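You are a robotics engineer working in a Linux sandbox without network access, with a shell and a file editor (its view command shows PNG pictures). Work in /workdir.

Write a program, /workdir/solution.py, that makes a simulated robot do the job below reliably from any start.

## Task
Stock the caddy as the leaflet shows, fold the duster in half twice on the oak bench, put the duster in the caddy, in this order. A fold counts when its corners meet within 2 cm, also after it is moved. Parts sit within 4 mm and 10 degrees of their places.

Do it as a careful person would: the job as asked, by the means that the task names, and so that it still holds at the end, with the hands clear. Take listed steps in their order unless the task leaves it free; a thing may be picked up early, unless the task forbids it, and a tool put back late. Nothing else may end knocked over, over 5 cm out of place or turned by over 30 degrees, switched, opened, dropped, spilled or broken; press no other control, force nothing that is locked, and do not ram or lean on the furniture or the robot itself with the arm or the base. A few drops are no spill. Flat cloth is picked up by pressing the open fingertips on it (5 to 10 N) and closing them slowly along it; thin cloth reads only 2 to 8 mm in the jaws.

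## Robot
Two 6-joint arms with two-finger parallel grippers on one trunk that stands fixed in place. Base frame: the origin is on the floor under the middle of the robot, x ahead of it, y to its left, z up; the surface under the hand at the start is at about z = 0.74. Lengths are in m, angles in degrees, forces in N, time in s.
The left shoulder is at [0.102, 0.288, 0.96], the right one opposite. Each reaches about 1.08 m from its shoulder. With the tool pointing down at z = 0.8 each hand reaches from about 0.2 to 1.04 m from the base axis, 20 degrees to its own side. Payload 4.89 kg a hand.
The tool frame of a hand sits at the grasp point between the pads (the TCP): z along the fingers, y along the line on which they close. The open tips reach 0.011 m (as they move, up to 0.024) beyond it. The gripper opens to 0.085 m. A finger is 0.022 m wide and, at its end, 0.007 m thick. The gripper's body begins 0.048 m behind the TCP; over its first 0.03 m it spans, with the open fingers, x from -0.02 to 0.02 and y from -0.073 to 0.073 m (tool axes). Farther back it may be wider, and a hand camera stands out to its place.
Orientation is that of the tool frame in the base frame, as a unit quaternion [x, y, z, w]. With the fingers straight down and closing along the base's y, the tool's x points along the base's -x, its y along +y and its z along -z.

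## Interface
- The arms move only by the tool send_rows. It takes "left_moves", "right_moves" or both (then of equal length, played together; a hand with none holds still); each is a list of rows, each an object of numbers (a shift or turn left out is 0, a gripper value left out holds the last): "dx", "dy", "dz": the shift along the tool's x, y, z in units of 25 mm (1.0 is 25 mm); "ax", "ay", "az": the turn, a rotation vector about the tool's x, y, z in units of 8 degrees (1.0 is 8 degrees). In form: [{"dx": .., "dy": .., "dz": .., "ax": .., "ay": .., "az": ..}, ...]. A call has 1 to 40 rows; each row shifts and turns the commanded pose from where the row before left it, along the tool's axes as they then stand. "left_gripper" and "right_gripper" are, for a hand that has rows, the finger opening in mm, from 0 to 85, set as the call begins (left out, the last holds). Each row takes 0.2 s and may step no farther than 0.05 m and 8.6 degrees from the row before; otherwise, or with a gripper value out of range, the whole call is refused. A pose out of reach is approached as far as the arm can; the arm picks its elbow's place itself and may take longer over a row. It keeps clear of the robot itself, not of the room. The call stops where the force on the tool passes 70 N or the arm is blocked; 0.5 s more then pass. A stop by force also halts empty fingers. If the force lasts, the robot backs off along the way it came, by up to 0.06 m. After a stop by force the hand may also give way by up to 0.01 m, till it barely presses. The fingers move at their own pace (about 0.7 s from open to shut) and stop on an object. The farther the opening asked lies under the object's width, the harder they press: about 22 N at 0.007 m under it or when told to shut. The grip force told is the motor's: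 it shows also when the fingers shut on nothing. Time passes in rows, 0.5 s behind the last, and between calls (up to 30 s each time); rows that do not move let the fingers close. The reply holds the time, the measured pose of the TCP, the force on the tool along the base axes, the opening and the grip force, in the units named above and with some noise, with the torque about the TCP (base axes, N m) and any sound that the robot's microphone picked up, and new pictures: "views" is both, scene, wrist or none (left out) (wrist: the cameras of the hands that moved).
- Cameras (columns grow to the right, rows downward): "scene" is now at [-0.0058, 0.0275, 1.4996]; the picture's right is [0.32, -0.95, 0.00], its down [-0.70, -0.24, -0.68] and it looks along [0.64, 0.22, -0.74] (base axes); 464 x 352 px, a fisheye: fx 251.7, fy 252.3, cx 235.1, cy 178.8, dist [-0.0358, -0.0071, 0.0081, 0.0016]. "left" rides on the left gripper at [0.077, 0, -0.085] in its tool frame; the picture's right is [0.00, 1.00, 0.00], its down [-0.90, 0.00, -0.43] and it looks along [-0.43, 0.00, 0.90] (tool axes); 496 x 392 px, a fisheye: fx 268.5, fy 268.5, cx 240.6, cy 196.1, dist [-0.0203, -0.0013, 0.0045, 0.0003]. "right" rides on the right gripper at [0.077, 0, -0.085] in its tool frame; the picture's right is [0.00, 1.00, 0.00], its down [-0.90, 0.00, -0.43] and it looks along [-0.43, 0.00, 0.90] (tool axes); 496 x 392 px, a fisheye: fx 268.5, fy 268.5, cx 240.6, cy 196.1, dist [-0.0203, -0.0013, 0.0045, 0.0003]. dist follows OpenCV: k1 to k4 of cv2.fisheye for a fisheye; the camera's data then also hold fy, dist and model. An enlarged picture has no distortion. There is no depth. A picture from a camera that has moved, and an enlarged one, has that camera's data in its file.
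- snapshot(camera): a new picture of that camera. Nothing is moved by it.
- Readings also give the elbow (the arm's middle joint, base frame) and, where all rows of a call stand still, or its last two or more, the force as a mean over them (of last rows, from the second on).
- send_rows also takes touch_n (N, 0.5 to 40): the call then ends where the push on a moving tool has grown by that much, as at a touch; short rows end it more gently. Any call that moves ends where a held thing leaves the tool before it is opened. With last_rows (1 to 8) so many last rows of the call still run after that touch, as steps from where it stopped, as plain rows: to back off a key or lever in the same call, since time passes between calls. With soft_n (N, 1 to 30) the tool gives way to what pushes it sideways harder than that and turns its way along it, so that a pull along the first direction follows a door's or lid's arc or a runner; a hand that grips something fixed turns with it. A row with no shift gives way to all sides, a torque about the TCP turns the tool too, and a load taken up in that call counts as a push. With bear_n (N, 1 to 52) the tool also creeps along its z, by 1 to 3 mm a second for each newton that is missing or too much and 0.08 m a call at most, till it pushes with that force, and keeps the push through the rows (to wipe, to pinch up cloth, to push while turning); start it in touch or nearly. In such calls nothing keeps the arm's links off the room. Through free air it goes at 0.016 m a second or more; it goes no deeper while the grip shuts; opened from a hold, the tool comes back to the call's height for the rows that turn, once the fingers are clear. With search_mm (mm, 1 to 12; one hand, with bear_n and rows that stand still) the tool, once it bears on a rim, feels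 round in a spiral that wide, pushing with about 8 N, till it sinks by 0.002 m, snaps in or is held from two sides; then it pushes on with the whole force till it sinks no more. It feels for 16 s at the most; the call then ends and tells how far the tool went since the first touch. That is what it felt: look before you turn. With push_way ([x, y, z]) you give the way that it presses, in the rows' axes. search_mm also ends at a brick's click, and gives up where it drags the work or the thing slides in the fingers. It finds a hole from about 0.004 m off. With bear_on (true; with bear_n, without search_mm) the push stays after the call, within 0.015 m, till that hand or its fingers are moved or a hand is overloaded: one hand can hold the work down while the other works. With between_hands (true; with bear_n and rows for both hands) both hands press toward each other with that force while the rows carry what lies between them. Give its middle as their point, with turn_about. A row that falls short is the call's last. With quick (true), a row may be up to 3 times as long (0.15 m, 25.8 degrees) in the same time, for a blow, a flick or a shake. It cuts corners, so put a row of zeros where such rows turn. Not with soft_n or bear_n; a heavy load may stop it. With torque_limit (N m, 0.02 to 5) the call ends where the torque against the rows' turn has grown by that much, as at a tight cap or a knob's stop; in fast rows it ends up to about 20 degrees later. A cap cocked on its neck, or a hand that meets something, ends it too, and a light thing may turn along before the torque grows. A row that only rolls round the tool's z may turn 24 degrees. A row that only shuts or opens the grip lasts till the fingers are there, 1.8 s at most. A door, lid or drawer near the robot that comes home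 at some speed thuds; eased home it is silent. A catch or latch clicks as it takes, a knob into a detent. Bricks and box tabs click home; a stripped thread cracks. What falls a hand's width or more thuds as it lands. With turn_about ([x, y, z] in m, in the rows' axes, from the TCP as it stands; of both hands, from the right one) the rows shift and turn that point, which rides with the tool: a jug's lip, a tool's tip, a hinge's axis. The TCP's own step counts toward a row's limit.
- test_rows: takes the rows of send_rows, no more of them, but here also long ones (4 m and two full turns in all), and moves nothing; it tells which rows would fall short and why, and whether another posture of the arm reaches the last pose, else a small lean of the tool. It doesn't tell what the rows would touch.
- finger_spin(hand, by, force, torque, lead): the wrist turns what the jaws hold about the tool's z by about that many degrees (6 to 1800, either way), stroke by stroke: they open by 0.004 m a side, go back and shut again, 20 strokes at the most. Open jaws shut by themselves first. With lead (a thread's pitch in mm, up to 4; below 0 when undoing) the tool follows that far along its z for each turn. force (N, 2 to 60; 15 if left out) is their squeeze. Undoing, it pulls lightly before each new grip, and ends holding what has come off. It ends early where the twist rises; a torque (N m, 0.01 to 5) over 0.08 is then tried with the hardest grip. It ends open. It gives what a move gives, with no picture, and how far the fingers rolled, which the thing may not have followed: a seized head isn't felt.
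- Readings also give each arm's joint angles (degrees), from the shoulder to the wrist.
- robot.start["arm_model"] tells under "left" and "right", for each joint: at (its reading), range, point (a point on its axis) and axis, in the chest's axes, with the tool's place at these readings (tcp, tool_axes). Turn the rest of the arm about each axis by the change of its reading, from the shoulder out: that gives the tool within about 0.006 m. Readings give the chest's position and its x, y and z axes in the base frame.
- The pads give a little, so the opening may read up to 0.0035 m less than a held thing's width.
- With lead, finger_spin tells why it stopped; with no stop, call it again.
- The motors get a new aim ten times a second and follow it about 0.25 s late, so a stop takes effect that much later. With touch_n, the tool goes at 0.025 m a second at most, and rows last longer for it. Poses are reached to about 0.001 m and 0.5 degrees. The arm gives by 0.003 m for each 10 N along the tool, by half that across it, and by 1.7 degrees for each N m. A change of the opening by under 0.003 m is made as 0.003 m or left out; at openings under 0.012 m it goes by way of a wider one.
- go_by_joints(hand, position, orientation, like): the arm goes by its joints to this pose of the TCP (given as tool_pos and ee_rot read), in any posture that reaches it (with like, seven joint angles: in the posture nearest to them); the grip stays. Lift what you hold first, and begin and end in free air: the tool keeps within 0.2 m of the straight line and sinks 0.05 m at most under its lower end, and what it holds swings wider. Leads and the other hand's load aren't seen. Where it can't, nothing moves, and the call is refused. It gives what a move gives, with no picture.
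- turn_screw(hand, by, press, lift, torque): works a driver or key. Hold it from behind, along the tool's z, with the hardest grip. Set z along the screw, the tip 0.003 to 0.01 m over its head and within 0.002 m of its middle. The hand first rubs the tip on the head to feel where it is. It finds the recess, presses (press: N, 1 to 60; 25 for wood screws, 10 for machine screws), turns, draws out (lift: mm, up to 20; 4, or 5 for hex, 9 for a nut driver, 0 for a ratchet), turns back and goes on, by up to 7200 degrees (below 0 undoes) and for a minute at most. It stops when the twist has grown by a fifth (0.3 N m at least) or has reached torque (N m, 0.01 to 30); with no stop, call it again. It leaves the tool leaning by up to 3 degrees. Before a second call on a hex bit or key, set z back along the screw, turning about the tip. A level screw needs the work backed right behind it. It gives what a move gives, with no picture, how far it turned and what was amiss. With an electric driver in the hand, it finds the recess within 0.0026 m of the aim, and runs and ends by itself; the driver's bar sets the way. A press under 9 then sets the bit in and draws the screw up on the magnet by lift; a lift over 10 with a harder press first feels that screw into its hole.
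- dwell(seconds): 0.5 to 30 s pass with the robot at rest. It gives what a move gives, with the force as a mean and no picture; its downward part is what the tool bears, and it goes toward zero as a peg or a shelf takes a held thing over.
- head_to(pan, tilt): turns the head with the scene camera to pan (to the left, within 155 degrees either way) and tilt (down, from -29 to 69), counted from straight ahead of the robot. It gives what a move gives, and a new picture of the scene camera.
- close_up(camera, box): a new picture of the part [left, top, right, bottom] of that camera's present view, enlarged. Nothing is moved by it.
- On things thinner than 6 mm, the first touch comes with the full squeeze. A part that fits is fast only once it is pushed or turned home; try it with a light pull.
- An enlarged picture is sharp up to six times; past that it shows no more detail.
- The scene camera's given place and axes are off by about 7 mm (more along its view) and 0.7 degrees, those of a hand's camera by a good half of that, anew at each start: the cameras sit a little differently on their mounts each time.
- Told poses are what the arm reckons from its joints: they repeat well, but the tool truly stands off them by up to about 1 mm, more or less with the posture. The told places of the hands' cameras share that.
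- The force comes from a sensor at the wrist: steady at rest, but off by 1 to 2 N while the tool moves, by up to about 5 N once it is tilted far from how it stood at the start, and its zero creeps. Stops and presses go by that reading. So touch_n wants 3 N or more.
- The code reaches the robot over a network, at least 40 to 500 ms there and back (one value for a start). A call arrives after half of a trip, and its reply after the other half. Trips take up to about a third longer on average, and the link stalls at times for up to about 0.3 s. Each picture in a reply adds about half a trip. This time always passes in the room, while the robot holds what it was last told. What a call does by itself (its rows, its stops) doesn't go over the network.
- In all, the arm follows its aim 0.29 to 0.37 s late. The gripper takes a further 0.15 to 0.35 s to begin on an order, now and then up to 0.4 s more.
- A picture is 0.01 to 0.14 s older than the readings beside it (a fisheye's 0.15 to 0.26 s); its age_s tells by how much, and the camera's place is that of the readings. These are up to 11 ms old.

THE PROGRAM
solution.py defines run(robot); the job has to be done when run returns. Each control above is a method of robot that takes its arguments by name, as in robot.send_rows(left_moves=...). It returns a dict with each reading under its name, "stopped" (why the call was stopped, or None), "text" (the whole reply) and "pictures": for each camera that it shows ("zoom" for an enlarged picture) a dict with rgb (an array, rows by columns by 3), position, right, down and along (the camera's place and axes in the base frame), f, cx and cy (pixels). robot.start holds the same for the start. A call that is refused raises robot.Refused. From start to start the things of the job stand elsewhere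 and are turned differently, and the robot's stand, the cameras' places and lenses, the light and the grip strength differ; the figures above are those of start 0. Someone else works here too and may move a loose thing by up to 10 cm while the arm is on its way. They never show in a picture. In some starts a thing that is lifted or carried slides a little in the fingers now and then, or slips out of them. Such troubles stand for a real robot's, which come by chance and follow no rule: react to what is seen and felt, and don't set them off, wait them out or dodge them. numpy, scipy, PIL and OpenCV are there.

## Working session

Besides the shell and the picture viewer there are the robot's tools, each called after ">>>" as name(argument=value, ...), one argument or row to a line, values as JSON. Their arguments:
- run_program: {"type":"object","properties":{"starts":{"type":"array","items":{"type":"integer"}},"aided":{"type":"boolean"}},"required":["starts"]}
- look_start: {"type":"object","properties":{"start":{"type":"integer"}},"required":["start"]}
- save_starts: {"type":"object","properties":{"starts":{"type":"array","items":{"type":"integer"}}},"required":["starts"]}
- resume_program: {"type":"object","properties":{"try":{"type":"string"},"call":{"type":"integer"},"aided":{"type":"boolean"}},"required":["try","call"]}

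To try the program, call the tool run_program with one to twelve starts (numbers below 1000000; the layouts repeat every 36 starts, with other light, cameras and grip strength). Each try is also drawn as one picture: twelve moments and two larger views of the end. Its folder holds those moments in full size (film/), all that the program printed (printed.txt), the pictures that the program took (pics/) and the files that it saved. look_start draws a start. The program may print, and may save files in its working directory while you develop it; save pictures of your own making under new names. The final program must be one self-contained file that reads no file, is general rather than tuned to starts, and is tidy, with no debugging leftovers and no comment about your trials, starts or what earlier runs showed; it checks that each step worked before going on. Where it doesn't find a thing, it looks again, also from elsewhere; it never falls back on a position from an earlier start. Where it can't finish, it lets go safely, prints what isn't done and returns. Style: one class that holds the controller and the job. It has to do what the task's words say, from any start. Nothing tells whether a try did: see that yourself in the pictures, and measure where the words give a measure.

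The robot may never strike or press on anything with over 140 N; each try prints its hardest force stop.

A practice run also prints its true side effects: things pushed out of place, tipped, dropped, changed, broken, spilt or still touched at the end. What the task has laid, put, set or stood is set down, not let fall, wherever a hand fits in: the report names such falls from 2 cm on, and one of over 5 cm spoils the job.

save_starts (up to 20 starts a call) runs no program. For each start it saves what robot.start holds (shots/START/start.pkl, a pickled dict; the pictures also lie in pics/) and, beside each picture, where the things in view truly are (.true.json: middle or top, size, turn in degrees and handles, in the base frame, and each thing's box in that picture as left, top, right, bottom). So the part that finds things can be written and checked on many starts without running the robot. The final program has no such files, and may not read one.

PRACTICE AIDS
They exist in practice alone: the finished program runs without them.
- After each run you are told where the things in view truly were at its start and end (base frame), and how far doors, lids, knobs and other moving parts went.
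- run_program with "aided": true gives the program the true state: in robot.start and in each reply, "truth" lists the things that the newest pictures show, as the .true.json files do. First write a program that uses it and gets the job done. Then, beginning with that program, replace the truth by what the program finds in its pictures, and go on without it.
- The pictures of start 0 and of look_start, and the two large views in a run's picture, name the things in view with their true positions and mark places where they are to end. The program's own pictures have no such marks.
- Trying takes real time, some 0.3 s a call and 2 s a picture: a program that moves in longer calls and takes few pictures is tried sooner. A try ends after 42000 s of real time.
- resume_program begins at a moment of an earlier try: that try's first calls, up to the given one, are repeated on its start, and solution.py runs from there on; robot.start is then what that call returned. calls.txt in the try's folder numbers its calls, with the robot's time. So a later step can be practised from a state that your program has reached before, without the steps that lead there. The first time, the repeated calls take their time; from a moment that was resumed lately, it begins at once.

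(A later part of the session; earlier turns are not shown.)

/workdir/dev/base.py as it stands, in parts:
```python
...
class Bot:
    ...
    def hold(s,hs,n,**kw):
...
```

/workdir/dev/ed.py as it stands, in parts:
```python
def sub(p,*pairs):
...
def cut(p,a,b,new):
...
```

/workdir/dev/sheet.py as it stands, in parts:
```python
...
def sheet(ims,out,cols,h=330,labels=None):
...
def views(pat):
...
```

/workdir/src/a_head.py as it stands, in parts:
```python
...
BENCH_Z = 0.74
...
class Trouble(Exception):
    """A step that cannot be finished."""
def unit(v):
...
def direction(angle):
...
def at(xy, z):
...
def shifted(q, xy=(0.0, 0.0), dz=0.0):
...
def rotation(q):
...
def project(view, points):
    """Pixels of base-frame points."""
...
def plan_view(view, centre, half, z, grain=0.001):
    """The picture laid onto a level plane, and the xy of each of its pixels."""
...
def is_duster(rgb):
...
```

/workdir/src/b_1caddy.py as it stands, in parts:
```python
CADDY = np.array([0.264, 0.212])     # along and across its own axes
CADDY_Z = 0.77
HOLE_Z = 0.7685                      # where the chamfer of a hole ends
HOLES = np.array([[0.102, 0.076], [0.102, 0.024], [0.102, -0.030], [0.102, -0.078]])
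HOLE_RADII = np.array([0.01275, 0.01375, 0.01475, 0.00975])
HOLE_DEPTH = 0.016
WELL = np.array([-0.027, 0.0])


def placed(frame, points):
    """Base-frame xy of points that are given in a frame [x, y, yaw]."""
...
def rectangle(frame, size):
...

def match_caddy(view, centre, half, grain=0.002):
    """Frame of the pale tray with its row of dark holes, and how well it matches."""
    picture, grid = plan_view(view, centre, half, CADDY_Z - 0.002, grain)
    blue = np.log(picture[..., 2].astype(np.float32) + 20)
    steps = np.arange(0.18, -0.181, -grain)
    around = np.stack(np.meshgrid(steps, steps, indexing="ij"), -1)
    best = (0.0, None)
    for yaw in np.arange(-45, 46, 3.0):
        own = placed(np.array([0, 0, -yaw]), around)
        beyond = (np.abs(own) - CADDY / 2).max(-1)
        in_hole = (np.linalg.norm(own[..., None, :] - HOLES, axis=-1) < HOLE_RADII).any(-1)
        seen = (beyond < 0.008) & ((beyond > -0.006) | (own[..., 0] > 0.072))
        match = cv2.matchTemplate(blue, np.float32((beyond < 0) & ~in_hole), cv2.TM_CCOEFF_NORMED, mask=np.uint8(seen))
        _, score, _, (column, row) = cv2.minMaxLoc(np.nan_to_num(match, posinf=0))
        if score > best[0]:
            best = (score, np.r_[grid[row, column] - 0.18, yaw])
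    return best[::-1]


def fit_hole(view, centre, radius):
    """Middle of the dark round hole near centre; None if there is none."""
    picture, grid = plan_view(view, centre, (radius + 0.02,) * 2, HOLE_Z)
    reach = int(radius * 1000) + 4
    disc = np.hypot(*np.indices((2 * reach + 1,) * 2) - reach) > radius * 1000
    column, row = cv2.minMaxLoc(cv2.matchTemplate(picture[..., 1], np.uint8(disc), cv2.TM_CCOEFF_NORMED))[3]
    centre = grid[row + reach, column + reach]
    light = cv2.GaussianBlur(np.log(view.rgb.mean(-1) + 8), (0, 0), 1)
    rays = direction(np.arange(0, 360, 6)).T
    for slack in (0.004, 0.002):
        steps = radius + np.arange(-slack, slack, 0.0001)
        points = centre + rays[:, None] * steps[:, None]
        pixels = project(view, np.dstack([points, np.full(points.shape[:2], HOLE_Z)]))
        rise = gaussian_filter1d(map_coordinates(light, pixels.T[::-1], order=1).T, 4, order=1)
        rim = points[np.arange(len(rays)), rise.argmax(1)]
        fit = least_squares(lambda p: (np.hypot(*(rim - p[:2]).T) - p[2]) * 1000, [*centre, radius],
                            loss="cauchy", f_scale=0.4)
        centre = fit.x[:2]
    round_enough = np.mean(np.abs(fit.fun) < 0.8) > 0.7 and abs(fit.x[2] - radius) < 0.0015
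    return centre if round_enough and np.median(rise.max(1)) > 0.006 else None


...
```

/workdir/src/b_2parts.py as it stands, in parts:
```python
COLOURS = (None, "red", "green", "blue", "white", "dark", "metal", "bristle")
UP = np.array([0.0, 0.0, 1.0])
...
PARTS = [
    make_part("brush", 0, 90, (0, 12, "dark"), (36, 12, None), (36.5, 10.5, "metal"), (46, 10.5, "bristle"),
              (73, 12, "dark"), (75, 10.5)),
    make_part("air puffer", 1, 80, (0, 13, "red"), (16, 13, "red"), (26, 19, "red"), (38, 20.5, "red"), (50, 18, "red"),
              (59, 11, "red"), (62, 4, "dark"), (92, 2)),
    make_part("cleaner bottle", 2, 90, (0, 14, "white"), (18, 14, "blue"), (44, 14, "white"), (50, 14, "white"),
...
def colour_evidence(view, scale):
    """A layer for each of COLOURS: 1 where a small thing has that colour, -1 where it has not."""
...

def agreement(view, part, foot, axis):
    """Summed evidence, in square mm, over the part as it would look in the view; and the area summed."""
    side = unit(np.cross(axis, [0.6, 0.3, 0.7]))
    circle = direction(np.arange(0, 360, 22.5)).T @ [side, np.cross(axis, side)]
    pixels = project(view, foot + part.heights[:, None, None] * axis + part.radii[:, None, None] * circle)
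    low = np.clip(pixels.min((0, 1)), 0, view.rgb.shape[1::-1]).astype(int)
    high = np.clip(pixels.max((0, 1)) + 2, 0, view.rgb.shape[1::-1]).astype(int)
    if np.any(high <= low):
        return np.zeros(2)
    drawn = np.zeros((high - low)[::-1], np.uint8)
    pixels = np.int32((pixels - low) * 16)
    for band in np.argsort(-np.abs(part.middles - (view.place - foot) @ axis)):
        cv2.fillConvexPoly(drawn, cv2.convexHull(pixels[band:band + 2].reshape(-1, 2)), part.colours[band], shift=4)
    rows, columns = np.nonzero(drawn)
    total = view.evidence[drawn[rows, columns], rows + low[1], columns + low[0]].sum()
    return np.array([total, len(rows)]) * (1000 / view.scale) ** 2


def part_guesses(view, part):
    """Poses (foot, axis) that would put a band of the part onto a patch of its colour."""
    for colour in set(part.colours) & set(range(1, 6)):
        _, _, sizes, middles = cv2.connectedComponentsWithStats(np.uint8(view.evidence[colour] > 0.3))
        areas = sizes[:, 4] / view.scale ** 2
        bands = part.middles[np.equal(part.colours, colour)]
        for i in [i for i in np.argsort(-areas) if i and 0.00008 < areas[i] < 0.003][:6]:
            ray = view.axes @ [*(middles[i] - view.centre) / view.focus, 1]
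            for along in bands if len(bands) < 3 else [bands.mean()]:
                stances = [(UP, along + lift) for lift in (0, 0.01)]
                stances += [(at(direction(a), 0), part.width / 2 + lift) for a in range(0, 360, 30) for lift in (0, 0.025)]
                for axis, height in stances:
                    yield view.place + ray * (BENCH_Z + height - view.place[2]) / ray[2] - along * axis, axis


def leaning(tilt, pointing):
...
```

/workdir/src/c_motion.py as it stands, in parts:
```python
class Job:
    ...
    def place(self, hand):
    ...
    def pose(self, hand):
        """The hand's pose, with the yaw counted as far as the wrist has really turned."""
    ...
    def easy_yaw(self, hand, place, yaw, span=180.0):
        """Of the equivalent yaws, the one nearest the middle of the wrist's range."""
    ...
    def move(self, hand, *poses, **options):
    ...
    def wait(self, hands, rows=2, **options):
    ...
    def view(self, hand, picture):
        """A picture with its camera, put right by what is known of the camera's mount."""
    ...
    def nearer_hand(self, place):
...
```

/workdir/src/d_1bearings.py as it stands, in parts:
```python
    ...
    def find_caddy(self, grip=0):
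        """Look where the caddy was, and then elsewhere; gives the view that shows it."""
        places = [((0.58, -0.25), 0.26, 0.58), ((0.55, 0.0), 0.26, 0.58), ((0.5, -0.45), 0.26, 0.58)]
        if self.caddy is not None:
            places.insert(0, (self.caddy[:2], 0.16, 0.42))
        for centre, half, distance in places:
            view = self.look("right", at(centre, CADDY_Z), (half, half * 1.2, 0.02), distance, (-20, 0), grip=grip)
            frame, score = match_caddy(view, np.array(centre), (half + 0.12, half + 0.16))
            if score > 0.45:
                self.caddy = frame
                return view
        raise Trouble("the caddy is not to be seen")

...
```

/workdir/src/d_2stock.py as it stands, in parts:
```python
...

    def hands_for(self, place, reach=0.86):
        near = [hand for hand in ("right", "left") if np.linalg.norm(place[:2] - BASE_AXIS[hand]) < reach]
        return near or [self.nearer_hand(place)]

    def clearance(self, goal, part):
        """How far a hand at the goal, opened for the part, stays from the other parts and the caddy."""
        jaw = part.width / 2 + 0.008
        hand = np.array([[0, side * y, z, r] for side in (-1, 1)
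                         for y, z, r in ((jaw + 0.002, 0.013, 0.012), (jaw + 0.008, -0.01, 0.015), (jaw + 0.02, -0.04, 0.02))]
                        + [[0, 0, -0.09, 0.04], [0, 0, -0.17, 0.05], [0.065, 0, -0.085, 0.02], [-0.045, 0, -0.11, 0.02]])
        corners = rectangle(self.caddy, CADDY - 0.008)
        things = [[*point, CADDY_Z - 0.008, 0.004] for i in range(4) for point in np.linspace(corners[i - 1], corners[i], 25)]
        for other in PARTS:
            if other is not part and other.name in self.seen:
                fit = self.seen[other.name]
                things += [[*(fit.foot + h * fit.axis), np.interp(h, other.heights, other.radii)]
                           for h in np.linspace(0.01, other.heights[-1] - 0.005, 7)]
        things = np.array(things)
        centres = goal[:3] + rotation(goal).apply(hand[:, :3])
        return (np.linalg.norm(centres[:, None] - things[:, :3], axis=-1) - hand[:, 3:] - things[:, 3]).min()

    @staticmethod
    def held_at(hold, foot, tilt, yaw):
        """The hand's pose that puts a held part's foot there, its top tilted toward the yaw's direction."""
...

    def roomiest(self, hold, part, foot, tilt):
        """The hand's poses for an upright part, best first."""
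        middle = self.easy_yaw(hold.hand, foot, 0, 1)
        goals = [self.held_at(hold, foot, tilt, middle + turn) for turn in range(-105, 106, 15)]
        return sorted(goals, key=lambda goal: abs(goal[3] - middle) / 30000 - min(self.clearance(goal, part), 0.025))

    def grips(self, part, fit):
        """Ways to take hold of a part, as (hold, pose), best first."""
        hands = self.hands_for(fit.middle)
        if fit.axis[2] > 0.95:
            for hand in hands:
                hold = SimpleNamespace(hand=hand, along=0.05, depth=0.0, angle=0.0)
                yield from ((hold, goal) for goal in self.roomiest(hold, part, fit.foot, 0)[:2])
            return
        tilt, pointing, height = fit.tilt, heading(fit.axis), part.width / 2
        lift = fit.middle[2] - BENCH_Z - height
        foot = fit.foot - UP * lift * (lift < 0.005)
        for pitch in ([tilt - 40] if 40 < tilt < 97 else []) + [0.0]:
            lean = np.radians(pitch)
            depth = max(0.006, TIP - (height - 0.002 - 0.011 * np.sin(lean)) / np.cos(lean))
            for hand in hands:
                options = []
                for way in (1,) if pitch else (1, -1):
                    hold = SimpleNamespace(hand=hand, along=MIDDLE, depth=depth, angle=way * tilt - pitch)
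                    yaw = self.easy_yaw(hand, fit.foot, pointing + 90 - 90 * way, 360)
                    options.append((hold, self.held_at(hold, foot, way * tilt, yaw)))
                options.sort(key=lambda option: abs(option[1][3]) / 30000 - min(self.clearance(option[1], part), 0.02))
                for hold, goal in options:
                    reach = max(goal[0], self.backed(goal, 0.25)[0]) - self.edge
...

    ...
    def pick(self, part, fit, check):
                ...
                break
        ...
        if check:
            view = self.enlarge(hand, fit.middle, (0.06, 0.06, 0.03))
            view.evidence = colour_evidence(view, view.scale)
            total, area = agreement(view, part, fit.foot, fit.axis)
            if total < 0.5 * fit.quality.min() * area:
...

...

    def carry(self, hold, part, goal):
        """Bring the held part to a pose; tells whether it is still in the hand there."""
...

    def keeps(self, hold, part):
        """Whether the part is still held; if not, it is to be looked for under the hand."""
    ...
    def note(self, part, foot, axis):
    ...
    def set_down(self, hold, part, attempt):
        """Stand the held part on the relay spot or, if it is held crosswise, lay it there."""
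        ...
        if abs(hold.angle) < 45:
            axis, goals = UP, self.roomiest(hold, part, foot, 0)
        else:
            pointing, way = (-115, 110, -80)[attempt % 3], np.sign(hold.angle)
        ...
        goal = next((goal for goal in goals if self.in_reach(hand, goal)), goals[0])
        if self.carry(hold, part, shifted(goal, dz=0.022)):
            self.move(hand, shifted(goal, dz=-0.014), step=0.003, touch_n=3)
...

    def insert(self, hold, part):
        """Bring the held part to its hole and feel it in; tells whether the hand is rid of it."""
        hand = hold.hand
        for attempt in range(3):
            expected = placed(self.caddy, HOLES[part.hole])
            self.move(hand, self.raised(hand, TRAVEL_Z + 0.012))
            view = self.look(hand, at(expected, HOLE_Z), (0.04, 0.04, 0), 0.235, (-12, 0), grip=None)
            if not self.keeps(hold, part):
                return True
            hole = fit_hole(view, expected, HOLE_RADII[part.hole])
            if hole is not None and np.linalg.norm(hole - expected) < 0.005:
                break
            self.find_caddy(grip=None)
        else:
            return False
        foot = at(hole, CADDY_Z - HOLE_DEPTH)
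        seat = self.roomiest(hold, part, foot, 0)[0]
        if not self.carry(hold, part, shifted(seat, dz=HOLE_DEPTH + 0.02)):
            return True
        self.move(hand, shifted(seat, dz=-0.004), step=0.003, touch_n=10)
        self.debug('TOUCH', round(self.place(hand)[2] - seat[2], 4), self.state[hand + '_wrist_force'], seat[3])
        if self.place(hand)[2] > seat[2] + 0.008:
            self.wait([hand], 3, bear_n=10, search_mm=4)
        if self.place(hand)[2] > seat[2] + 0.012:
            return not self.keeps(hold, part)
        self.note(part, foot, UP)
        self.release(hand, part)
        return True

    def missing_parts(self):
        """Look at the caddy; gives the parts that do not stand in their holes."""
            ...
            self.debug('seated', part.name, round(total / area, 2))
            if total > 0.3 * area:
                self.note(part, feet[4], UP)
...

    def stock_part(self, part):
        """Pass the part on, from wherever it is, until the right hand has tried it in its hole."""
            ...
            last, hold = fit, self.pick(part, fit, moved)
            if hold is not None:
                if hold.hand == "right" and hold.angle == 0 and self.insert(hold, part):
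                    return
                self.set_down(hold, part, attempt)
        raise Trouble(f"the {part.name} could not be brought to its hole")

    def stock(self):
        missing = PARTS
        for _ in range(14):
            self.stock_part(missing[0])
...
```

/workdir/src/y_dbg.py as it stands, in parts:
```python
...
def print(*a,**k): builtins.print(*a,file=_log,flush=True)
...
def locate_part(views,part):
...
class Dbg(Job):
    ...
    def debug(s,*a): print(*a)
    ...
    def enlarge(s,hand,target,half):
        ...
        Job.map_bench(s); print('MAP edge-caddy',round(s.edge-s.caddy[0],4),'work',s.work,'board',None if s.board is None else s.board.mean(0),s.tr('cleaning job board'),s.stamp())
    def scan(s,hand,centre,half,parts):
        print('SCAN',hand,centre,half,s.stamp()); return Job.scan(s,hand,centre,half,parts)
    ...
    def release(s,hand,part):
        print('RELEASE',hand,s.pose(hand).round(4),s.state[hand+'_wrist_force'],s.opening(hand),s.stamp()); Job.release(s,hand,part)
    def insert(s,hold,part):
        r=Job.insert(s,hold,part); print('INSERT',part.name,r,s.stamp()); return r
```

```bash
cd /workdir && cat dev/sheet.py && cat > dev/t1.py <<'E'
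exec(open('/workdir/dev/sheet.py').read())
V=views('025_start140')
for i,w in enumerate(V[:26]): print(i+1,w['call'],w['by'][-2:],w['truth'].get('leaflet',{}).get('centre'),w['truth'].get('leaflet',{}).get('yaw'),w['pose'][:3].round(2)) if i in (0,10,12,17,18,19,20) else 0
ims=[]
for r,k in (('025_start111',48),('025_start114',45),('025_start121',42),('025_start142',45)):
    v=views(r)[k-1]['view']; ims.append(v.rgb)
for r,k in (('025_start111',48),('025_start114',45),('025_start121',42),('025_start142',45)):
    w=views(r)[k-1]; p,g=plan_view(w['view'],w['truth']['caddy']['centre'][:2],(0.2,0.2),0.768); ims.append(p)
sheet(ims,'/workdir/dev/o.png',4,380)
E
python dev/t1.py
```

```text
exec(open('/workdir/dev/lib.py').read())
def sheet(ims,out,cols,h=330,labels=None):
    T=[]
    for i,im in enumerate(ims):
        k=h/max(im.shape[:2]); a=cv2.resize(im,None,fx=k,fy=k,interpolation=cv2.INTER_AREA if k<1 else cv2.INTER_CUBIC); t=np.zeros((h,h,3),np.uint8); t[:a.shape[0],:a.shape[1]]=a[:h,:h]
        if labels: cv2.putText(t,str(labels[i]),(3,12),0,0.42,(255,0,255),1)
        T.append(t)
    while len(T)%cols: T.append(np.zeros((h,h,3),np.uint8))
    Image.fromarray(np.vstack([np.hstack(T[i:i+cols]) for i in range(0,len(T),cols)])).save(out)
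def data(run='023'): return {int(f.split('start')[1].split('/')[0]):pickle.load(open(f,'rb')) for f in sorted(glob.glob(f'/workdir/runs/{run}_*/d.pkl'))}
def views(pat):
    out=[]
    for f in sorted(glob.glob(f'/workdir/runs/{pat}/w*.pkl')):
        d=pickle.load(open(f,'rb')); v=SimpleNamespace(**d['view']); v.rgb=cv2.imdecode(v.rgb,1); d['view']=v; d['file']=f.split('runs/')[1][:-4]; out.append(d)
    return out
TN={'brush':'stubby brush'}
def drawn_mask(view,part,foot,axis):
    side = unit(np.cross(axis, [0.6, 0.3, 0.7])); circle = direction(np.arange(0, 360, 22.5)).T @ [side, np.cross(axis, side)]
    pixels = np.int32(project(view, foot + part.heights[:, None, None] * axis + part.radii[:, None, None] * circle)*16); drawn=np.zeros(view.rgb.shape[:2],np.uint8)
    for band in np.argsort(-np.abs(part.middles - (view.place - foot) @ axis)): cv2.fillConvexPoly(drawn, cv2.convexHull(pixels[band:band + 2].reshape(-1, 2)), int(band+1), shift=4)
    return drawn
def overlay(view,part,foot,axis,size=0.12,rgb=None):
    m=drawn_mask(view,part,foot,axis); c=foot+0.04*axis; px=project(view,c); k=view.focus[0]/((c-view.place)@view.axes[:,2]); z=300/(size*k)
    M=np.array([[z,0,150-z*px[0]],[0,z,150-z*px[1]]]); im=cv2.warpAffine(view.rgb if rgb is None else rgb,M,(300,300),flags=cv2.INTER_CUBIC)
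    w=SimpleNamespace(**dict(vars(view),rgb=im,focus=view.focus*z,centre=view.centre*z+M[:,2])); m=drawn_mask(w,part,foot,axis)
    e=cv2.morphologyEx(m,cv2.MORPH_GRADIENT,np.ones((2,2)))>0; im=im.copy(); im[e]=im[e]*0.5+np.array([127,127,0]); return im
1 3 ['find_caddy', 'look'] None None [ 0.47 -0.25  1.25]
11 24 ['map_bench', 'look'] [0.892, 0.238, 0.873] -90.0 [0.64 0.22 1.2 ]
13 28 ['scan', 'look'] [0.892, 0.238, 0.873] -90.0 [0.56 0.29 1.16]
18 44 ['scan', 'look'] [0.892, 0.238, 0.873] -90.0 [0.66 0.2  0.94]
19 46 ['scan', 'look'] [0.892, 0.238, 0.873] -90.0 [0.56 0.6  1.16]
20 48 ['scan', 'look'] [0.892, 0.238, 0.873] -90.0 [0.56 0.29 1.16]
21 50 ['scan', 'look'] [0.892, 0.238, 0.873] -90.0 [0.91 0.49 0.94]
```

View /workdir/dev/o.png

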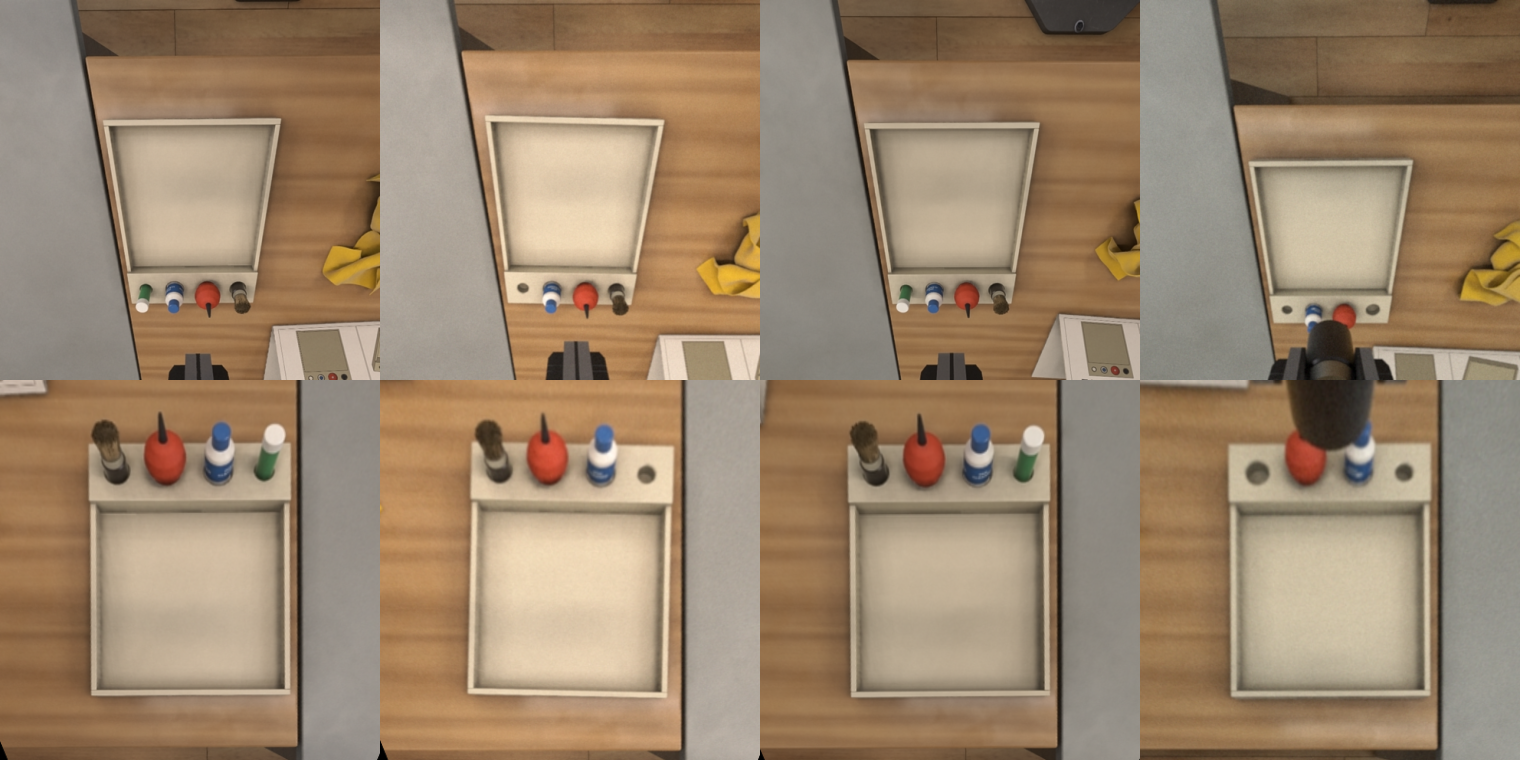

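```bash
cd /workdir && cat > dev/t2.py <<'E'
exec(open('/workdir/dev/sheet.py').read())
import time
V=[]
for f in sorted(glob.glob('/workdir/runs/025_*')):
    W=[w for w in views(f.split('/')[-1]) if 'find_caddy' in w['by']]
    V+=W[:9]
print(len(V))
def match2(view, centre, half, ring=0.008, wwell=0.3, holes=True, grain=0.002):
    picture, grid = plan_view(view, centre, half, CADDY_Z - 0.002, grain)
    blue = np.log(picture[..., 2].astype(np.float32) + 20)
    blue[is_duster(picture)] = np.percentile(blue, 90)
    steps = np.arange(0.18, -0.181, -grain)
    around = np.stack(np.meshgrid(steps, steps, indexing="ij"), -1)
    best = (0.0, None); allm=0
    for yaw in np.arange(-45, 46, 3.0):
        own = placed(np.array([0, 0, -yaw]), around)
        beyond = (np.abs(own) - CADDY / 2).max(-1)
        in_hole = (np.linalg.norm(own[..., None, :] - HOLES, axis=-1) < HOLE_RADII).any(-1)
        w = np.where(beyond > -0.006, beyond < ring, wwell)
        if not holes: w = w*~((own[...,0]>0.085)&(np.abs(own[...,1])<0.098))
        match = cv2.matchTemplate(blue, np.float32((beyond < 0) & ~in_hole), cv2.TM_CCOEFF_NORMED, mask=np.float32(w))
        match=np.nan_to_num(match, posinf=0); allm=np.maximum(allm,match)
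        _, score, _, (column, row) = cv2.minMaxLoc(match)
        if score > best[0]:
            best = (score, np.r_[grid[row, column] - 0.18, yaw]); rc=(row,column)
    allm[max(0,rc[0]-8):rc[0]+9,max(0,rc[1]-8):rc[1]+9]=0
    return best[1],best[0],allm.max()
for k in (dict(wwell=0.3),dict(wwell=0.5,ring=0.012),dict(wwell=0.4,holes=False),dict(wwell=0.5,ring=0.016,holes=False)):
    R=[]
    for w in V:
        t=w['truth']['caddy']; f,s,s2=match2(w['view'],np.array(w['target'][:2]),(w['half'][0]+0.12,w['half'][0]+0.16),**k)
        R.append([*(f[:2]-t['centre'][:2])*1000,f[2]-t['yaw']-90,s,s-s2,w['call']])
    R=np.array(R); c=R[:,5]>5
    print(k,'cal err max',np.abs(R[c,:3]).max(0).round(1),'mean',R[c,:3].mean(0).round(1),'uncal',np.abs(R[~c,:3]).max(0).round(1),'score',np.percentile(R[:,3],[0,5,50]).round(2),'margin',np.percentile(R[:,4],[0,5,50]).round(2))
E
time python dev/t2.py
```

```text
80
{'wwell': 0.3} cal err max [2.8 2.2 1. ] mean [-1.  -1.1  0.2] uncal [7. 6. 0.] score [0.62 0.64 0.71] margin [0.01 0.02 0.11]
{'wwell': 0.5, 'ring': 0.012} cal err max [42.2  2.2  1. ] mean [-1.7 -1.1  0.2] uncal [7. 6. 0.] score [0.64 0.65 0.72] margin [0.   0.01 0.1 ]
{'wwell': 0.4, 'holes': False} cal err max [25.2  3.1  1. ] mean [-2.  -1.   0.2] uncal [59.  6.  0.] score [0.71 0.73 0.78] margin [0.   0.02 0.05]
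{'wwell': 0.5, 'ring': 0.016, 'holes': False} cal err max [24.2  2.2  1. ] mean [-2.  -0.9  0.2] uncal [57. 10.  0.] score [0.65 0.7  0.74] margin [0.   0.01 0.04]
real	3m0.576s
user	2m58.684s
sys	0m0.632s
```

```bash
cd /workdir && cat > dev/t2.py <<'E'
exec(open('/workdir/dev/sheet.py').read())
import time
V=[]
for f in sorted(glob.glob('/workdir/runs/025_*')):
    W=[w for w in views(f.split('/')[-1]) if 'find_caddy' in w['by']]
    V+=W[:9]
print(len(V))
def match2(view, centre, half, sig=3, clip=0.2, sh=0.5, grain=0.002):
    def fine(levels): return np.float32(levels - cv2.GaussianBlur(levels, (0, 0), sig))
    picture, grid = plan_view(view, centre, half, CADDY_Z, grain)
    blue = fine(np.log(picture[..., 2] + 20.0)).clip(-clip, clip)
    steps = np.arange(0.18, -0.181, -grain)
    around = np.stack(np.meshgrid(steps, steps, indexing="ij"), -1)
    best = (0.0, None); allm=0
    for yaw in np.arange(-45, 46, 1.5):
        own = placed(np.array([0, 0, -yaw]), around)
        beyond = (np.abs(own) - CADDY / 2).max(-1)
        from_wall = (0.099 - np.abs(own - WELL)).min(-1)
        in_hole = (np.linalg.norm(own[..., None, :] - HOLES, axis=-1) < HOLE_RADII).any(-1)
        look = np.select([beyond > 0, in_hole, from_wall > 0], [0, 0.5, np.interp(from_wall, [0.003, 0.015], [sh, 0.9])], 1)
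        match = cv2.matchTemplate(blue, fine(look), cv2.TM_CCORR_NORMED)
        allm=np.maximum(allm,match)
        _, score, _, (column, row) = cv2.minMaxLoc(match)
        if score > best[0]:
            best = (score, np.r_[grid[row, column] - 0.18, yaw]); rc=(row,column)
    allm[max(0,rc[0]-8):rc[0]+9,max(0,rc[1]-8):rc[1]+9]=0
    return best[1],best[0],allm.max()
for k in (dict(),dict(sig=2),dict(sig=5),dict(clip=0.1)):
    R=[]; t0=time.time()
    for w in V:
        t=w['truth']['caddy']; f,s,s2=match2(w['view'],np.array(w['target'][:2]),(w['half'][0]+0.12,w['half'][0]+0.16),**k)
        R.append([*(f[:2]-t['centre'][:2])*1000,f[2]-t['yaw']-90,s,s-s2,w['call']])
    R=np.array(R); c=R[:,5]>5
    print(k,'cal err max',np.abs(R[c,:3]).max(0).round(1),'mean',R[c,:3].mean(0).round(1),'uncal',np.abs(R[~c,:3]).max(0).round(1),'score',np.percentile(R[:,3],[0,5,50]).round(2),'margin',np.percentile(R[:,4],[0,5,50]).round(2),'second',(R[:,3]-R[:,4]).max().round(2),(time.time()-t0)/len(V))
E
time python dev/t2.py
```

```text
80
{} cal err max [2.8 2.2 1. ] mean [-1.3 -0.9  0.1] uncal [9. 6. 0.] score [0.38 0.46 0.52] margin [0.1  0.17 0.22] second 0.39 0.6526190906763076
{'sig': 2} cal err max [2.8 2.1 1. ] mean [-1.2 -0.4  0.1] uncal [9. 6. 0.] score [0.32 0.39 0.47] margin [0.03 0.1  0.16] second 0.39 0.6465872824192047
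{'sig': 5} cal err max [2.8 2.2 1. ] mean [-1.3 -0.9  0.1] uncal [9. 6. 0.] score [0.42 0.49 0.56] margin [0.19 0.21 0.29] second 0.34 0.6896828830242157
{'clip': 0.1} cal err max [2.8 2.2 1. ] mean [-1.3 -0.8  0.1] uncal [9. 6. 0.] score [0.38 0.43 0.5 ] margin [0.13 0.16 0.21] second 0.38 0.6202235072851181
real	3m34.608s
user	3m34.178s
sys	0m0.336s
```

```bash
cd /workdir && cat > dev/p.py <<'E'
exec(open('/workdir/dev/ed.py').read())
cut('src/b_1caddy.py','def match_caddy','def fit_hole','''def match_caddy(view, centre, half, grain=0.002):
    """Frame of the pale tray with its rim, its shaded well and its row of holes, and how well it matches."""
    def fine(levels):
        return np.float32(levels - cv2.GaussianBlur(levels, (0, 0), 6))

    picture, grid = plan_view(view, centre, half, CADDY_Z, grain)
    blue = fine(np.log(picture[..., 2] + 20.0)).clip(-0.2, 0.2)
    steps = np.arange(0.18, -0.181, -grain)
    around = np.stack(np.meshgrid(steps, steps, indexing="ij"), -1)
    best = (0.0, None)
    for yaw in np.arange(-45, 46, 1.5):
        own = placed(np.array([0, 0, -yaw]), around)
        beyond = (np.abs(own) > CADDY / 2).any(-1)
        in_hole = (np.linalg.norm(own[..., None, :] - HOLES, axis=-1) < HOLE_RADII).any(-1)
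        from_wall = (WELL_SIDE / 2 - np.abs(own - WELL)).min(-1)
        shade = np.select([beyond, in_hole, from_wall > 0], [0, 0.5, np.interp(from_wall, [0.003, 0.015], [0.5, 0.9])], 1)
        _, score, _, (column, row) = cv2.minMaxLoc(cv2.matchTemplate(blue, fine(shade), cv2.TM_CCORR_NORMED))
        if score > best[0]:
            best = (score, np.r_[grid[row, column] - 0.179, yaw])
    return best[::-1]


''')
sub('src/b_1caddy.py',('WELL = np.array([-0.027, 0.0])\n','WELL = np.array([-0.027, 0.0])\nWELL_SIDE = 0.198\n'))
sub('src/d_1bearings.py',('score > 0.45','score > 0.37'))
cut('src/b_2parts.py','def agreement','def part_guesses','''def drawing(view, part, foot, axis):
    """The pixels (rows, columns) that the part would cover in the view, and its colour at each."""
    side = unit(np.cross(axis, [0.6, 0.3, 0.7]))
    circle = direction(np.arange(0, 360, 22.5)).T @ [side, np.cross(axis, side)]
    pixels = project(view, foot + part.heights[:, None, None] * axis + part.radii[:, None, None] * circle)
    low = np.clip(pixels.min((0, 1)), 0, np.subtract(view.rgb.shape[1::-1], 1)).astype(int)
    high = np.clip(pixels.max((0, 1)) + 2, low + 1, view.rgb.shape[1::-1]).astype(int)
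    drawn = np.zeros((high - low)[::-1], np.uint8)
    pixels = np.int32((pixels - low).clip(-1e4, 1e4) * 16)
    for band in np.argsort(-np.abs(part.middles - (view.place - foot) @ axis)):
        cv2.fillConvexPoly(drawn, cv2.convexHull(pixels[band:band + 2].reshape(-1, 2)), part.colours[band], shift=4)
    rows, columns = np.nonzero(drawn)
    return rows + low[1], columns + low[0], drawn[rows, columns]


def agreement(view, part, foot, axis):
    """Summed evidence, in square mm, over the part as it would look in the view; and the area summed."""
    rows, columns, colours = drawing(view, part, foot, axis)
    return np.array([view.evidence[colours, rows, columns].sum(), len(rows)]) * (1000 / view.scale) ** 2


def balls(part, foot, axis):
    """Balls [x, y, z, radius] that fill a part."""
    return [[*(foot + h * axis), np.interp(h, part.heights, part.radii)]
            for h in np.linspace(0.011, part.heights[-1] - 0.005, 7)]


def hand_balls(part, play):
    """Balls that fill a hand, in its tool frame, whose jaws stand that far off the part."""
    jaw = part.width / 2 + play
    finger = ((jaw + 0.002, 0.013, 0.012), (jaw + 0.008, -0.01, 0.015), (jaw + 0.02, -0.04, 0.02))
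    return ([[0, side * y, z, r] for side in (-1, 1) for y, z, r in finger]
            + [[0, 0, -0.09, 0.04], [0, 0, -0.17, 0.05], [0.065, 0, -0.085, 0.02], [-0.045, 0, -0.11, 0.02]])


def lowest_z(goal, load, things):
    """How low the TCP may be at a pose for the load's balls to pass over the bench, the board and the things."""
    centres = at(goal, 0) + rotation(goal).apply(load[:, :3])
    apart = things[:, :3] - centres[:, None]
    overlap = (load[:, 3:] + things[:, 3] + 0.012) ** 2 - (apart[..., :2] ** 2).sum(-1)
    over_things = np.where(overlap > 0, apart[..., 2] + np.sqrt(np.abs(overlap)), 0).max()
    return max(over_things, (BENCH_Z + 0.018 + load[:, 3] - centres[:, 2]).max())


''')
f='src/d_2stock.py'
cut(f,'    def scan(','    def hands_for','''    def weigh(self, view, parts):
        """Give a view its colour evidence, less what the holes and the other parts account for."""
        view.evidence = colour_evidence(view, view.scale)
        for hole, radius in zip(placed(self.caddy, HOLES), HOLE_RADII):
            rim = project(view, [at(hole + direction(a) * (radius + 0.005), HOLE_Z) for a in range(0, 360, 30)])
            cv2.fillConvexPoly(view.evidence[COLOURS.index("dark")], np.int32(rim), -0.3)
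        for other in PARTS:
            if other not in parts and other.name in self.seen:
                rows, columns, _ = drawing(view, other, self.seen[other.name].foot, self.seen[other.name].axis)
                view.evidence[:, rows, columns] = np.minimum(view.evidence[:, rows, columns], -0.3)
        return view

    def scan(self, hand, centre, half, parts):
        """Look at a patch of the bench from two sides and note where it shows any of the parts."""
        target, distance = at(centre, BENCH_Z + 0.035), max(0.42, 2.3 * half)
        views = [self.weigh(self.look(hand, target, (half, half, 0.02), distance, (-14, slant)), parts)
                 for slant in (20, -20)]
        found = []
        for part in parts:
            fit = locate_part(views, part)
            if fit and fit.quality.min() > 0.1 and fit.quality.mean() > 0.3 and -0.01 < fit.middle[2] - BENCH_Z < 0.1:
                self.seen[part.name] = fit
                found.append(part.name)
        return found

    def find_part(self, part):
        """Look closely where the part was last, and then over one stretch of the bench after another."""
        stretches = self.work[:2] + np.array([(0.02, 0.28), (0.02, 0), (0.02, -0.3), (0.2, 0.3), (0.2, -0.3)])
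        if part.name in self.seen:
            stretches = sorted(stretches, key=lambda centre: np.linalg.norm(centre - self.seen[part.name].middle[:2]))
        for stretch in [None, *stretches, *(np.array(stretches) - [0.08, 0.06])]:
            if stretch is not None:
                self.scan(self.nearer_hand(stretch), stretch, 0.22, [p for p in PARTS if p.name not in self.seen])
            if part.name in self.seen:
                centre = self.seen.pop(part.name).middle[:2]
                if self.scan(self.hands_for(centre, 0.72)[0], centre, 0.08, [part]):
                    return self.seen[part.name]
        raise Trouble(f"the {part.name} is not to be seen")

''')
cut(f,'    def clearance','    @staticmethod\n    def held_at','''    def things(self, part):
        """Balls that fill the caddy's walls, the duster and all the parts but this one."""
        corners = rectangle(self.caddy, CADDY - 0.008)
        tops = [point for i in range(4) for point in np.linspace(corners[i - 1], corners[i], 25)]
        tops += list(placed(self.caddy, [[x, y] for x in (0.076, 0.102) for y in np.linspace(-0.1, 0.1, 17)]))
        things = [[*point, CADDY_Z - 0.006, 0.004] for point in tops]
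        for other in PARTS:
            if other is not part and other.name in self.seen:
                things += balls(other, self.seen[other.name].foot, self.seen[other.name].axis)
        if self.heap is not None:
            things += [[*(point + (self.heap.mean(0) - point) * inward), BENCH_Z + z, 0.018]
                       for point in self.heap[::12] for inward, z in ((0.2, 0.008), (0.5, 0.036), (0.8, 0.046))]
        return np.array(things)

    def clearance(self, goal, part):
        """How far a hand at the goal, opened for the part, stays from the other things."""
        hand, things = np.array(hand_balls(part, 0.008)), self.things(part)
        centres = goal[:3] + rotation(goal).apply(hand[:, :3])
        return (np.linalg.norm(centres[:, None] - things[:, :3], axis=-1) - hand[:, 3:] - things[:, 3]).min()

''')
sub(f,('''    def roomiest(self, hold, part, foot, tilt):
        """The hand's poses for an upright part, best first."""
        middle = self.easy_yaw(hold.hand, foot, 0, 1)
        goals = [self.held_at(hold, foot, tilt, middle + turn) for turn in range(-105, 106, 15)]''','''    def roomiest(self, hold, part, foot):
        """The hand's poses for an upright part, best first."""
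        middle = self.easy_yaw(hold.hand, foot, 0, 1)
        goals = [self.held_at(hold, foot, 0, middle + turn) for turn in range(-105, 106, 15)]'''),
('self.roomiest(hold, part, fit.foot, 0)','self.roomiest(hold, part, fit.foot)'),
('self.roomiest(hold, part, foot, 0)\n','self.roomiest(hold, part, foot)\n'),
('''            view = self.enlarge(hand, fit.middle, (0.06, 0.06, 0.03))
            view.evidence = colour_evidence(view, view.scale)
''','''            view = self.weigh(self.enlarge(hand, fit.middle, (0.06, 0.06, 0.03)), [part])
'''))
cut(f,'    def carry','    def keeps','''    def low_way(self, hold, part, goal):
        """Poses that take the held part to a goal close over the bench, round or over what stands in between."""
        axis = leaning(-hold.angle, 0) * [1, 1, -1]
        load = np.array(hand_balls(part, 0) + balls(part, hold.depth * UP - hold.along * axis, axis))
        things, ends = self.things(part), np.array([self.pose(hold.hand), goal])
        ends[:, 4] = [q[4:] @ direction(q[3]) for q in ends]
        near = ends.copy()
        near[:, 0] = np.clip(near[:, 0], self.edge + 0.06, self.edge + 0.27)
        ways = []
        for aside in np.arange(-0.12, 0.13, 0.04):
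            middle = shifted(near.mean(0), unit(np.cross(near[1, :3] - near[0, :3], UP)[:2]) * aside)
            middle[0] = np.clip(middle[0], self.edge + 0.06, self.edge + 0.27)
            stops = [ends[0], near[0], middle, near[1], ends[1]]
            way = [pose(q[:3], q[3], q[4] * direction(q[3])) for a, b in zip(stops, stops[1:])
                   for q in np.linspace(a, b, 1 + int(np.ceil(np.max(np.abs(b - a)[:5] / [0.011, 0.011, 1, 8, 8]))))[1:]]
            way = np.array([self.pose(hold.hand), *way])
            way[:, 2] = maximum_filter1d([lowest_z(q, load, things) for q in way], 3)
            cost = np.sum(way[:, 2] - BENCH_Z - 0.04 + 0.5 * np.maximum(0, self.edge + 0.12 - way[:, 0]))
            ways.append((cost, way))
        way = min(ways, key=lambda entry: entry[0])[1]
        way[:2, 2] = np.maximum(way[:2, 2], ends[0, 2] + 0.008)
        way[-2:, 2] = np.maximum(way[-2:, 2], goal[2])
        return [*way, goal]

    def carry(self, hold, part, goal):
        """Bring the held part to a pose; tells whether it is still in the hand there."""
        self.move(hold.hand, *self.low_way(hold, part, goal), step=0.016, rest=1)
        return self.keeps(hold, part)

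''')
cut(f,'    def insert','    def missing_parts','''    def insert(self, hold, part):
        """Bring the held part up to its hole, look at that, and feel it in; tells whether the hand is rid of it."""
        hand, expected = hold.hand, placed(self.caddy, HOLES[part.hole])
        seats = self.roomiest(hold, part, at(expected, CADDY_Z - HOLE_DEPTH))
        seat = next(seat for seat in seats if 45 < abs(seat[3] - self.caddy[2]) < 100)
        if not self.carry(hold, part, shifted(seat, -0.07 * direction(self.caddy[2]), HOLE_DEPTH + 0.018)):
            return True
        hole = fit_hole(self.enlarge(hand, at(expected, HOLE_Z), (0.04, 0.04, 0)), expected, HOLE_RADII[part.hole])
        self.debug('HOLE', None if hole is None else (hole - expected).round(4))
        if hole is None or np.linalg.norm(hole - expected) > 0.006:
            return False
        seat = shifted(seat, hole - expected)
        self.move(hand, shifted(seat, dz=HOLE_DEPTH + 0.016), step=0.012, rest=1)
        for search in ({}, {}, {"search_mm": 4}):
            if not self.keeps(hold, part):
                return True
            if search:
                self.wait([hand], 3, bear_n=10, **search)
            else:
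                self.move(hand, shifted(seat, dz=-0.004), step=0.003, touch_n=10)
            self.debug('TOUCH', round(self.place(hand)[2] - seat[2], 4), self.state[hand + '_wrist_force'], seat[3])
            if self.place(hand)[2] < seat[2] + 0.007:
                self.note(part, at(hole, CADDY_Z - HOLE_DEPTH), UP)
                self.release(hand, part)
                return True
        self.move(hand, shifted(self.pose(hand), dz=0.02), step=0.01)
        return not self.keeps(hold, part)

''')
sub(f,('total > 0.3 * area','total > 0.1 * area'),
('''            if hold is not None:
                if hold.hand == "right" and hold.angle == 0 and self.insert(hold, part):
                    return
                self.set_down(hold, part, attempt)
''','''            if hold is None:
                continue
            ready = hold.hand == "right" and hold.angle == 0
            if ready and self.insert(hold, part):
                return
            self.set_down(hold, part, attempt)
            if ready:
                return
'''),
("    def stock_part(self, part):","    def stock_part(self, part):"),
('for _ in range(14):','for _ in range(16):'),
('shifted(goal, dz=0.022)','shifted(goal, dz=0.018)'))
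E
python dev/p.py; cat dev/ed.py; bash dev/mk2.sh y_dbg.py z3.py; cat dev/mock.py | head -70
```

```text
def sub(p,*pairs):
    p='/workdir/src/'+p; s=open(p).read()
    for a,b in pairs:
        assert s.count(a)==1,(p,a,s.count(a)); s=s.replace(a,b)
    open(p,'w').write(s)
def cut(p,a,b,new):
    p='/workdir/src/'+p; s=open(p).read(); i=s.index(a); j=s.index(b,i) if b else len(s)
    open(p,'w').write(s[:i]+new+s[j:])
"""Kinematic stand-in, only to catch coding errors before a real try."""
import sys,os,pickle,json,copy,numpy as np,cv2,importlib.util
from scipy.spatial.transform import Rotation as Rot
class Refused(Exception): pass
class Mock:
    Refused=Refused
    def __init__(s,n):
        s.start=pickle.load(open(f'/workdir/shots/{n}/start.pkl','rb'))
        s.truth=json.load(open(f'/workdir/shots/{n}/pics/000_scene.true.json'))['things']; s.start['truth']=s.truth
        s.st={k:v for k,v in s.start.items() if k!='pictures'}
        s.p={h:np.array(s.start[h+'_tool_pos']) for h in('left','right')}; s.R={h:Rot.from_quat(s.start[h+'_ee_rot']) for h in s.p}
        cad=[t for t in s.truth if t['name']=='caddy' and 'centre' in t][0]; s.W=np.array(cad['centre'])+[-0.02,0.325,-0.014]
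        s.C=s.W+np.array([[1,1,0],[1,-1,0],[-1,-1,0],[-1,1,0]])*0.153
        [t for t in s.truth if t['name']=='duster'][0]['own_corners']=s.C.tolist(); s.calls=0
    def pic(s,c,box=None):
        p=dict(s.start['pictures'][c])
        if c!='scene':
            p['position']=s.p[c]+s.R[c].apply([0.077,0,-0.085]); p['right'],p['down'],p['along']=s.R[c].apply([[0,1,0],[-0.903,0,-0.4297],[-0.4297,0,0.903]])
        if box is not None:
            assert box[2]>box[0] and box[3]>box[1],box
            k=496/max(box[2]-box[0],box[3]-box[1]); p.pop('dist',None); p.pop('fy',None); p['f']*=k*0.9; p['cx']=(p['cx']-box[0])*k; p['cy']=(p['cy']-box[1])*k
            img=np.zeros((int((box[3]-box[1])*k),int((box[2]-box[0])*k),3),np.uint8)+np.uint8([190,150,110])
            q=(s.C-p['position'])@np.c_[p['right'],p['down'],p['along']]
            cv2.fillPoly(img,[np.int32(q[:,:2]/q[:,2:]*p['f']+[p['cx'],p['cy']])],(210,175,50)); p['rgb']=img
        return p
    def reply(s,pics=None):
        s.calls+=1
        for h in s.p: s.st[h+'_tool_pos']=s.p[h].tolist(); s.st[h+'_ee_rot']=s.R[h].as_quat().tolist()
        r=copy.deepcopy(s.st); r.update(stopped=None,text='mock',pictures=pics or {}); return r
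    def send_rows(s,**a):
        n={len(a[h+'_moves']) for h in s.p if h+'_moves' in a}; assert len(n)==1 and 1<=min(n)<=40,n
        k=3 if a.get('quick') else 1
        for h in s.p:
            for r in a.get(h+'_moves',[]):
                d=np.array([r.get(x,0) for x in('dx','dy','dz')])*0.025; w=np.array([r.get(x,0) for x in('ax','ay','az')])*8
                assert np.linalg.norm(d)<=0.05*k and (np.linalg.norm(w)<=8.6*k or (np.hypot(w[0],w[1])<1e-3 and abs(w[2])<24)),(d,w)
                s.p[h]=s.p[h]+s.R[h].apply(d); s.R[h]=s.R[h]*Rot.from_rotvec(w,degrees=True)
            if h+'_gripper' in a: assert 0<=a[h+'_gripper']<=85; s.st[h+'_grip_width']=max(0.0024,a[h+'_gripper']/1000)
        s.st['time_s']+=min(n)*0.2+0.8; v=a.get('views')
        return s.reply({c:s.pic(c) for c in (['scene'] if v in('scene','both') else [])+([h for h in s.p if h+'_moves' in a] if v in('wrist','both') else [])})
    def test_rows(s,**a): return s.reply()
    def dwell(s,**a): return s.reply()
    def head_to(s,**a): return s.reply({'scene':s.pic('scene')})
    def snapshot(s,camera): return s.reply({camera:s.pic(camera)})
    def close_up(s,camera,box): return s.reply({'zoom':s.pic(camera,box)})
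if __name__=='__main__':
    os.makedirs('/tmp/mock',exist_ok=True); os.chdir('/tmp/mock')
    for n in map(int,sys.argv[1:] or [0]):
        sp=importlib.util.spec_from_file_location('sol','/workdir/solution.py'); m=importlib.util.module_from_spec(sp); sp.loader.exec_module(m)
        r=Mock(n); m.run(r); print('ok',n,'calls',r.calls,'sim',round(r.st['time_s']))Traceback (most recent call last):
  File "/workdir/dev/p.py", line 2, in <module>
    cut('src/b_1caddy.py','def match_caddy','def fit_hole','''def match_caddy(view, centre, half, grain=0.002):
    ~~~^^^^^^^^^^^^^^^^^^^^^^^^^^^^^^^^^^^^^^^^^^^^^^^^^^^^^^^^^^^^^^^^^^^^^^^^^^^^^^^^^^^^^^^^^^^^^^^^^^^^^^^^
        """Frame of the pale tray with its rim, its shaded well and its row of holes, and how well it matches."""
        ^^^^^^^^^^^^^^^^^^^^^^^^^^^^^^^^^^^^^^^^^^^^^^^^^^^^^^^^^^^^^^^^^^^^^^^^^^^^^^^^^^^^^^^^^^^^^^^^^^^^^^^^^
    ...<19 lines>...
    
    
    ''')
    ^^^^
  File "<string>", line 7, in cut
FileNotFoundError: [Errno 2] No such file or directory: '/workdir/src/src/b_1caddy.py'
```

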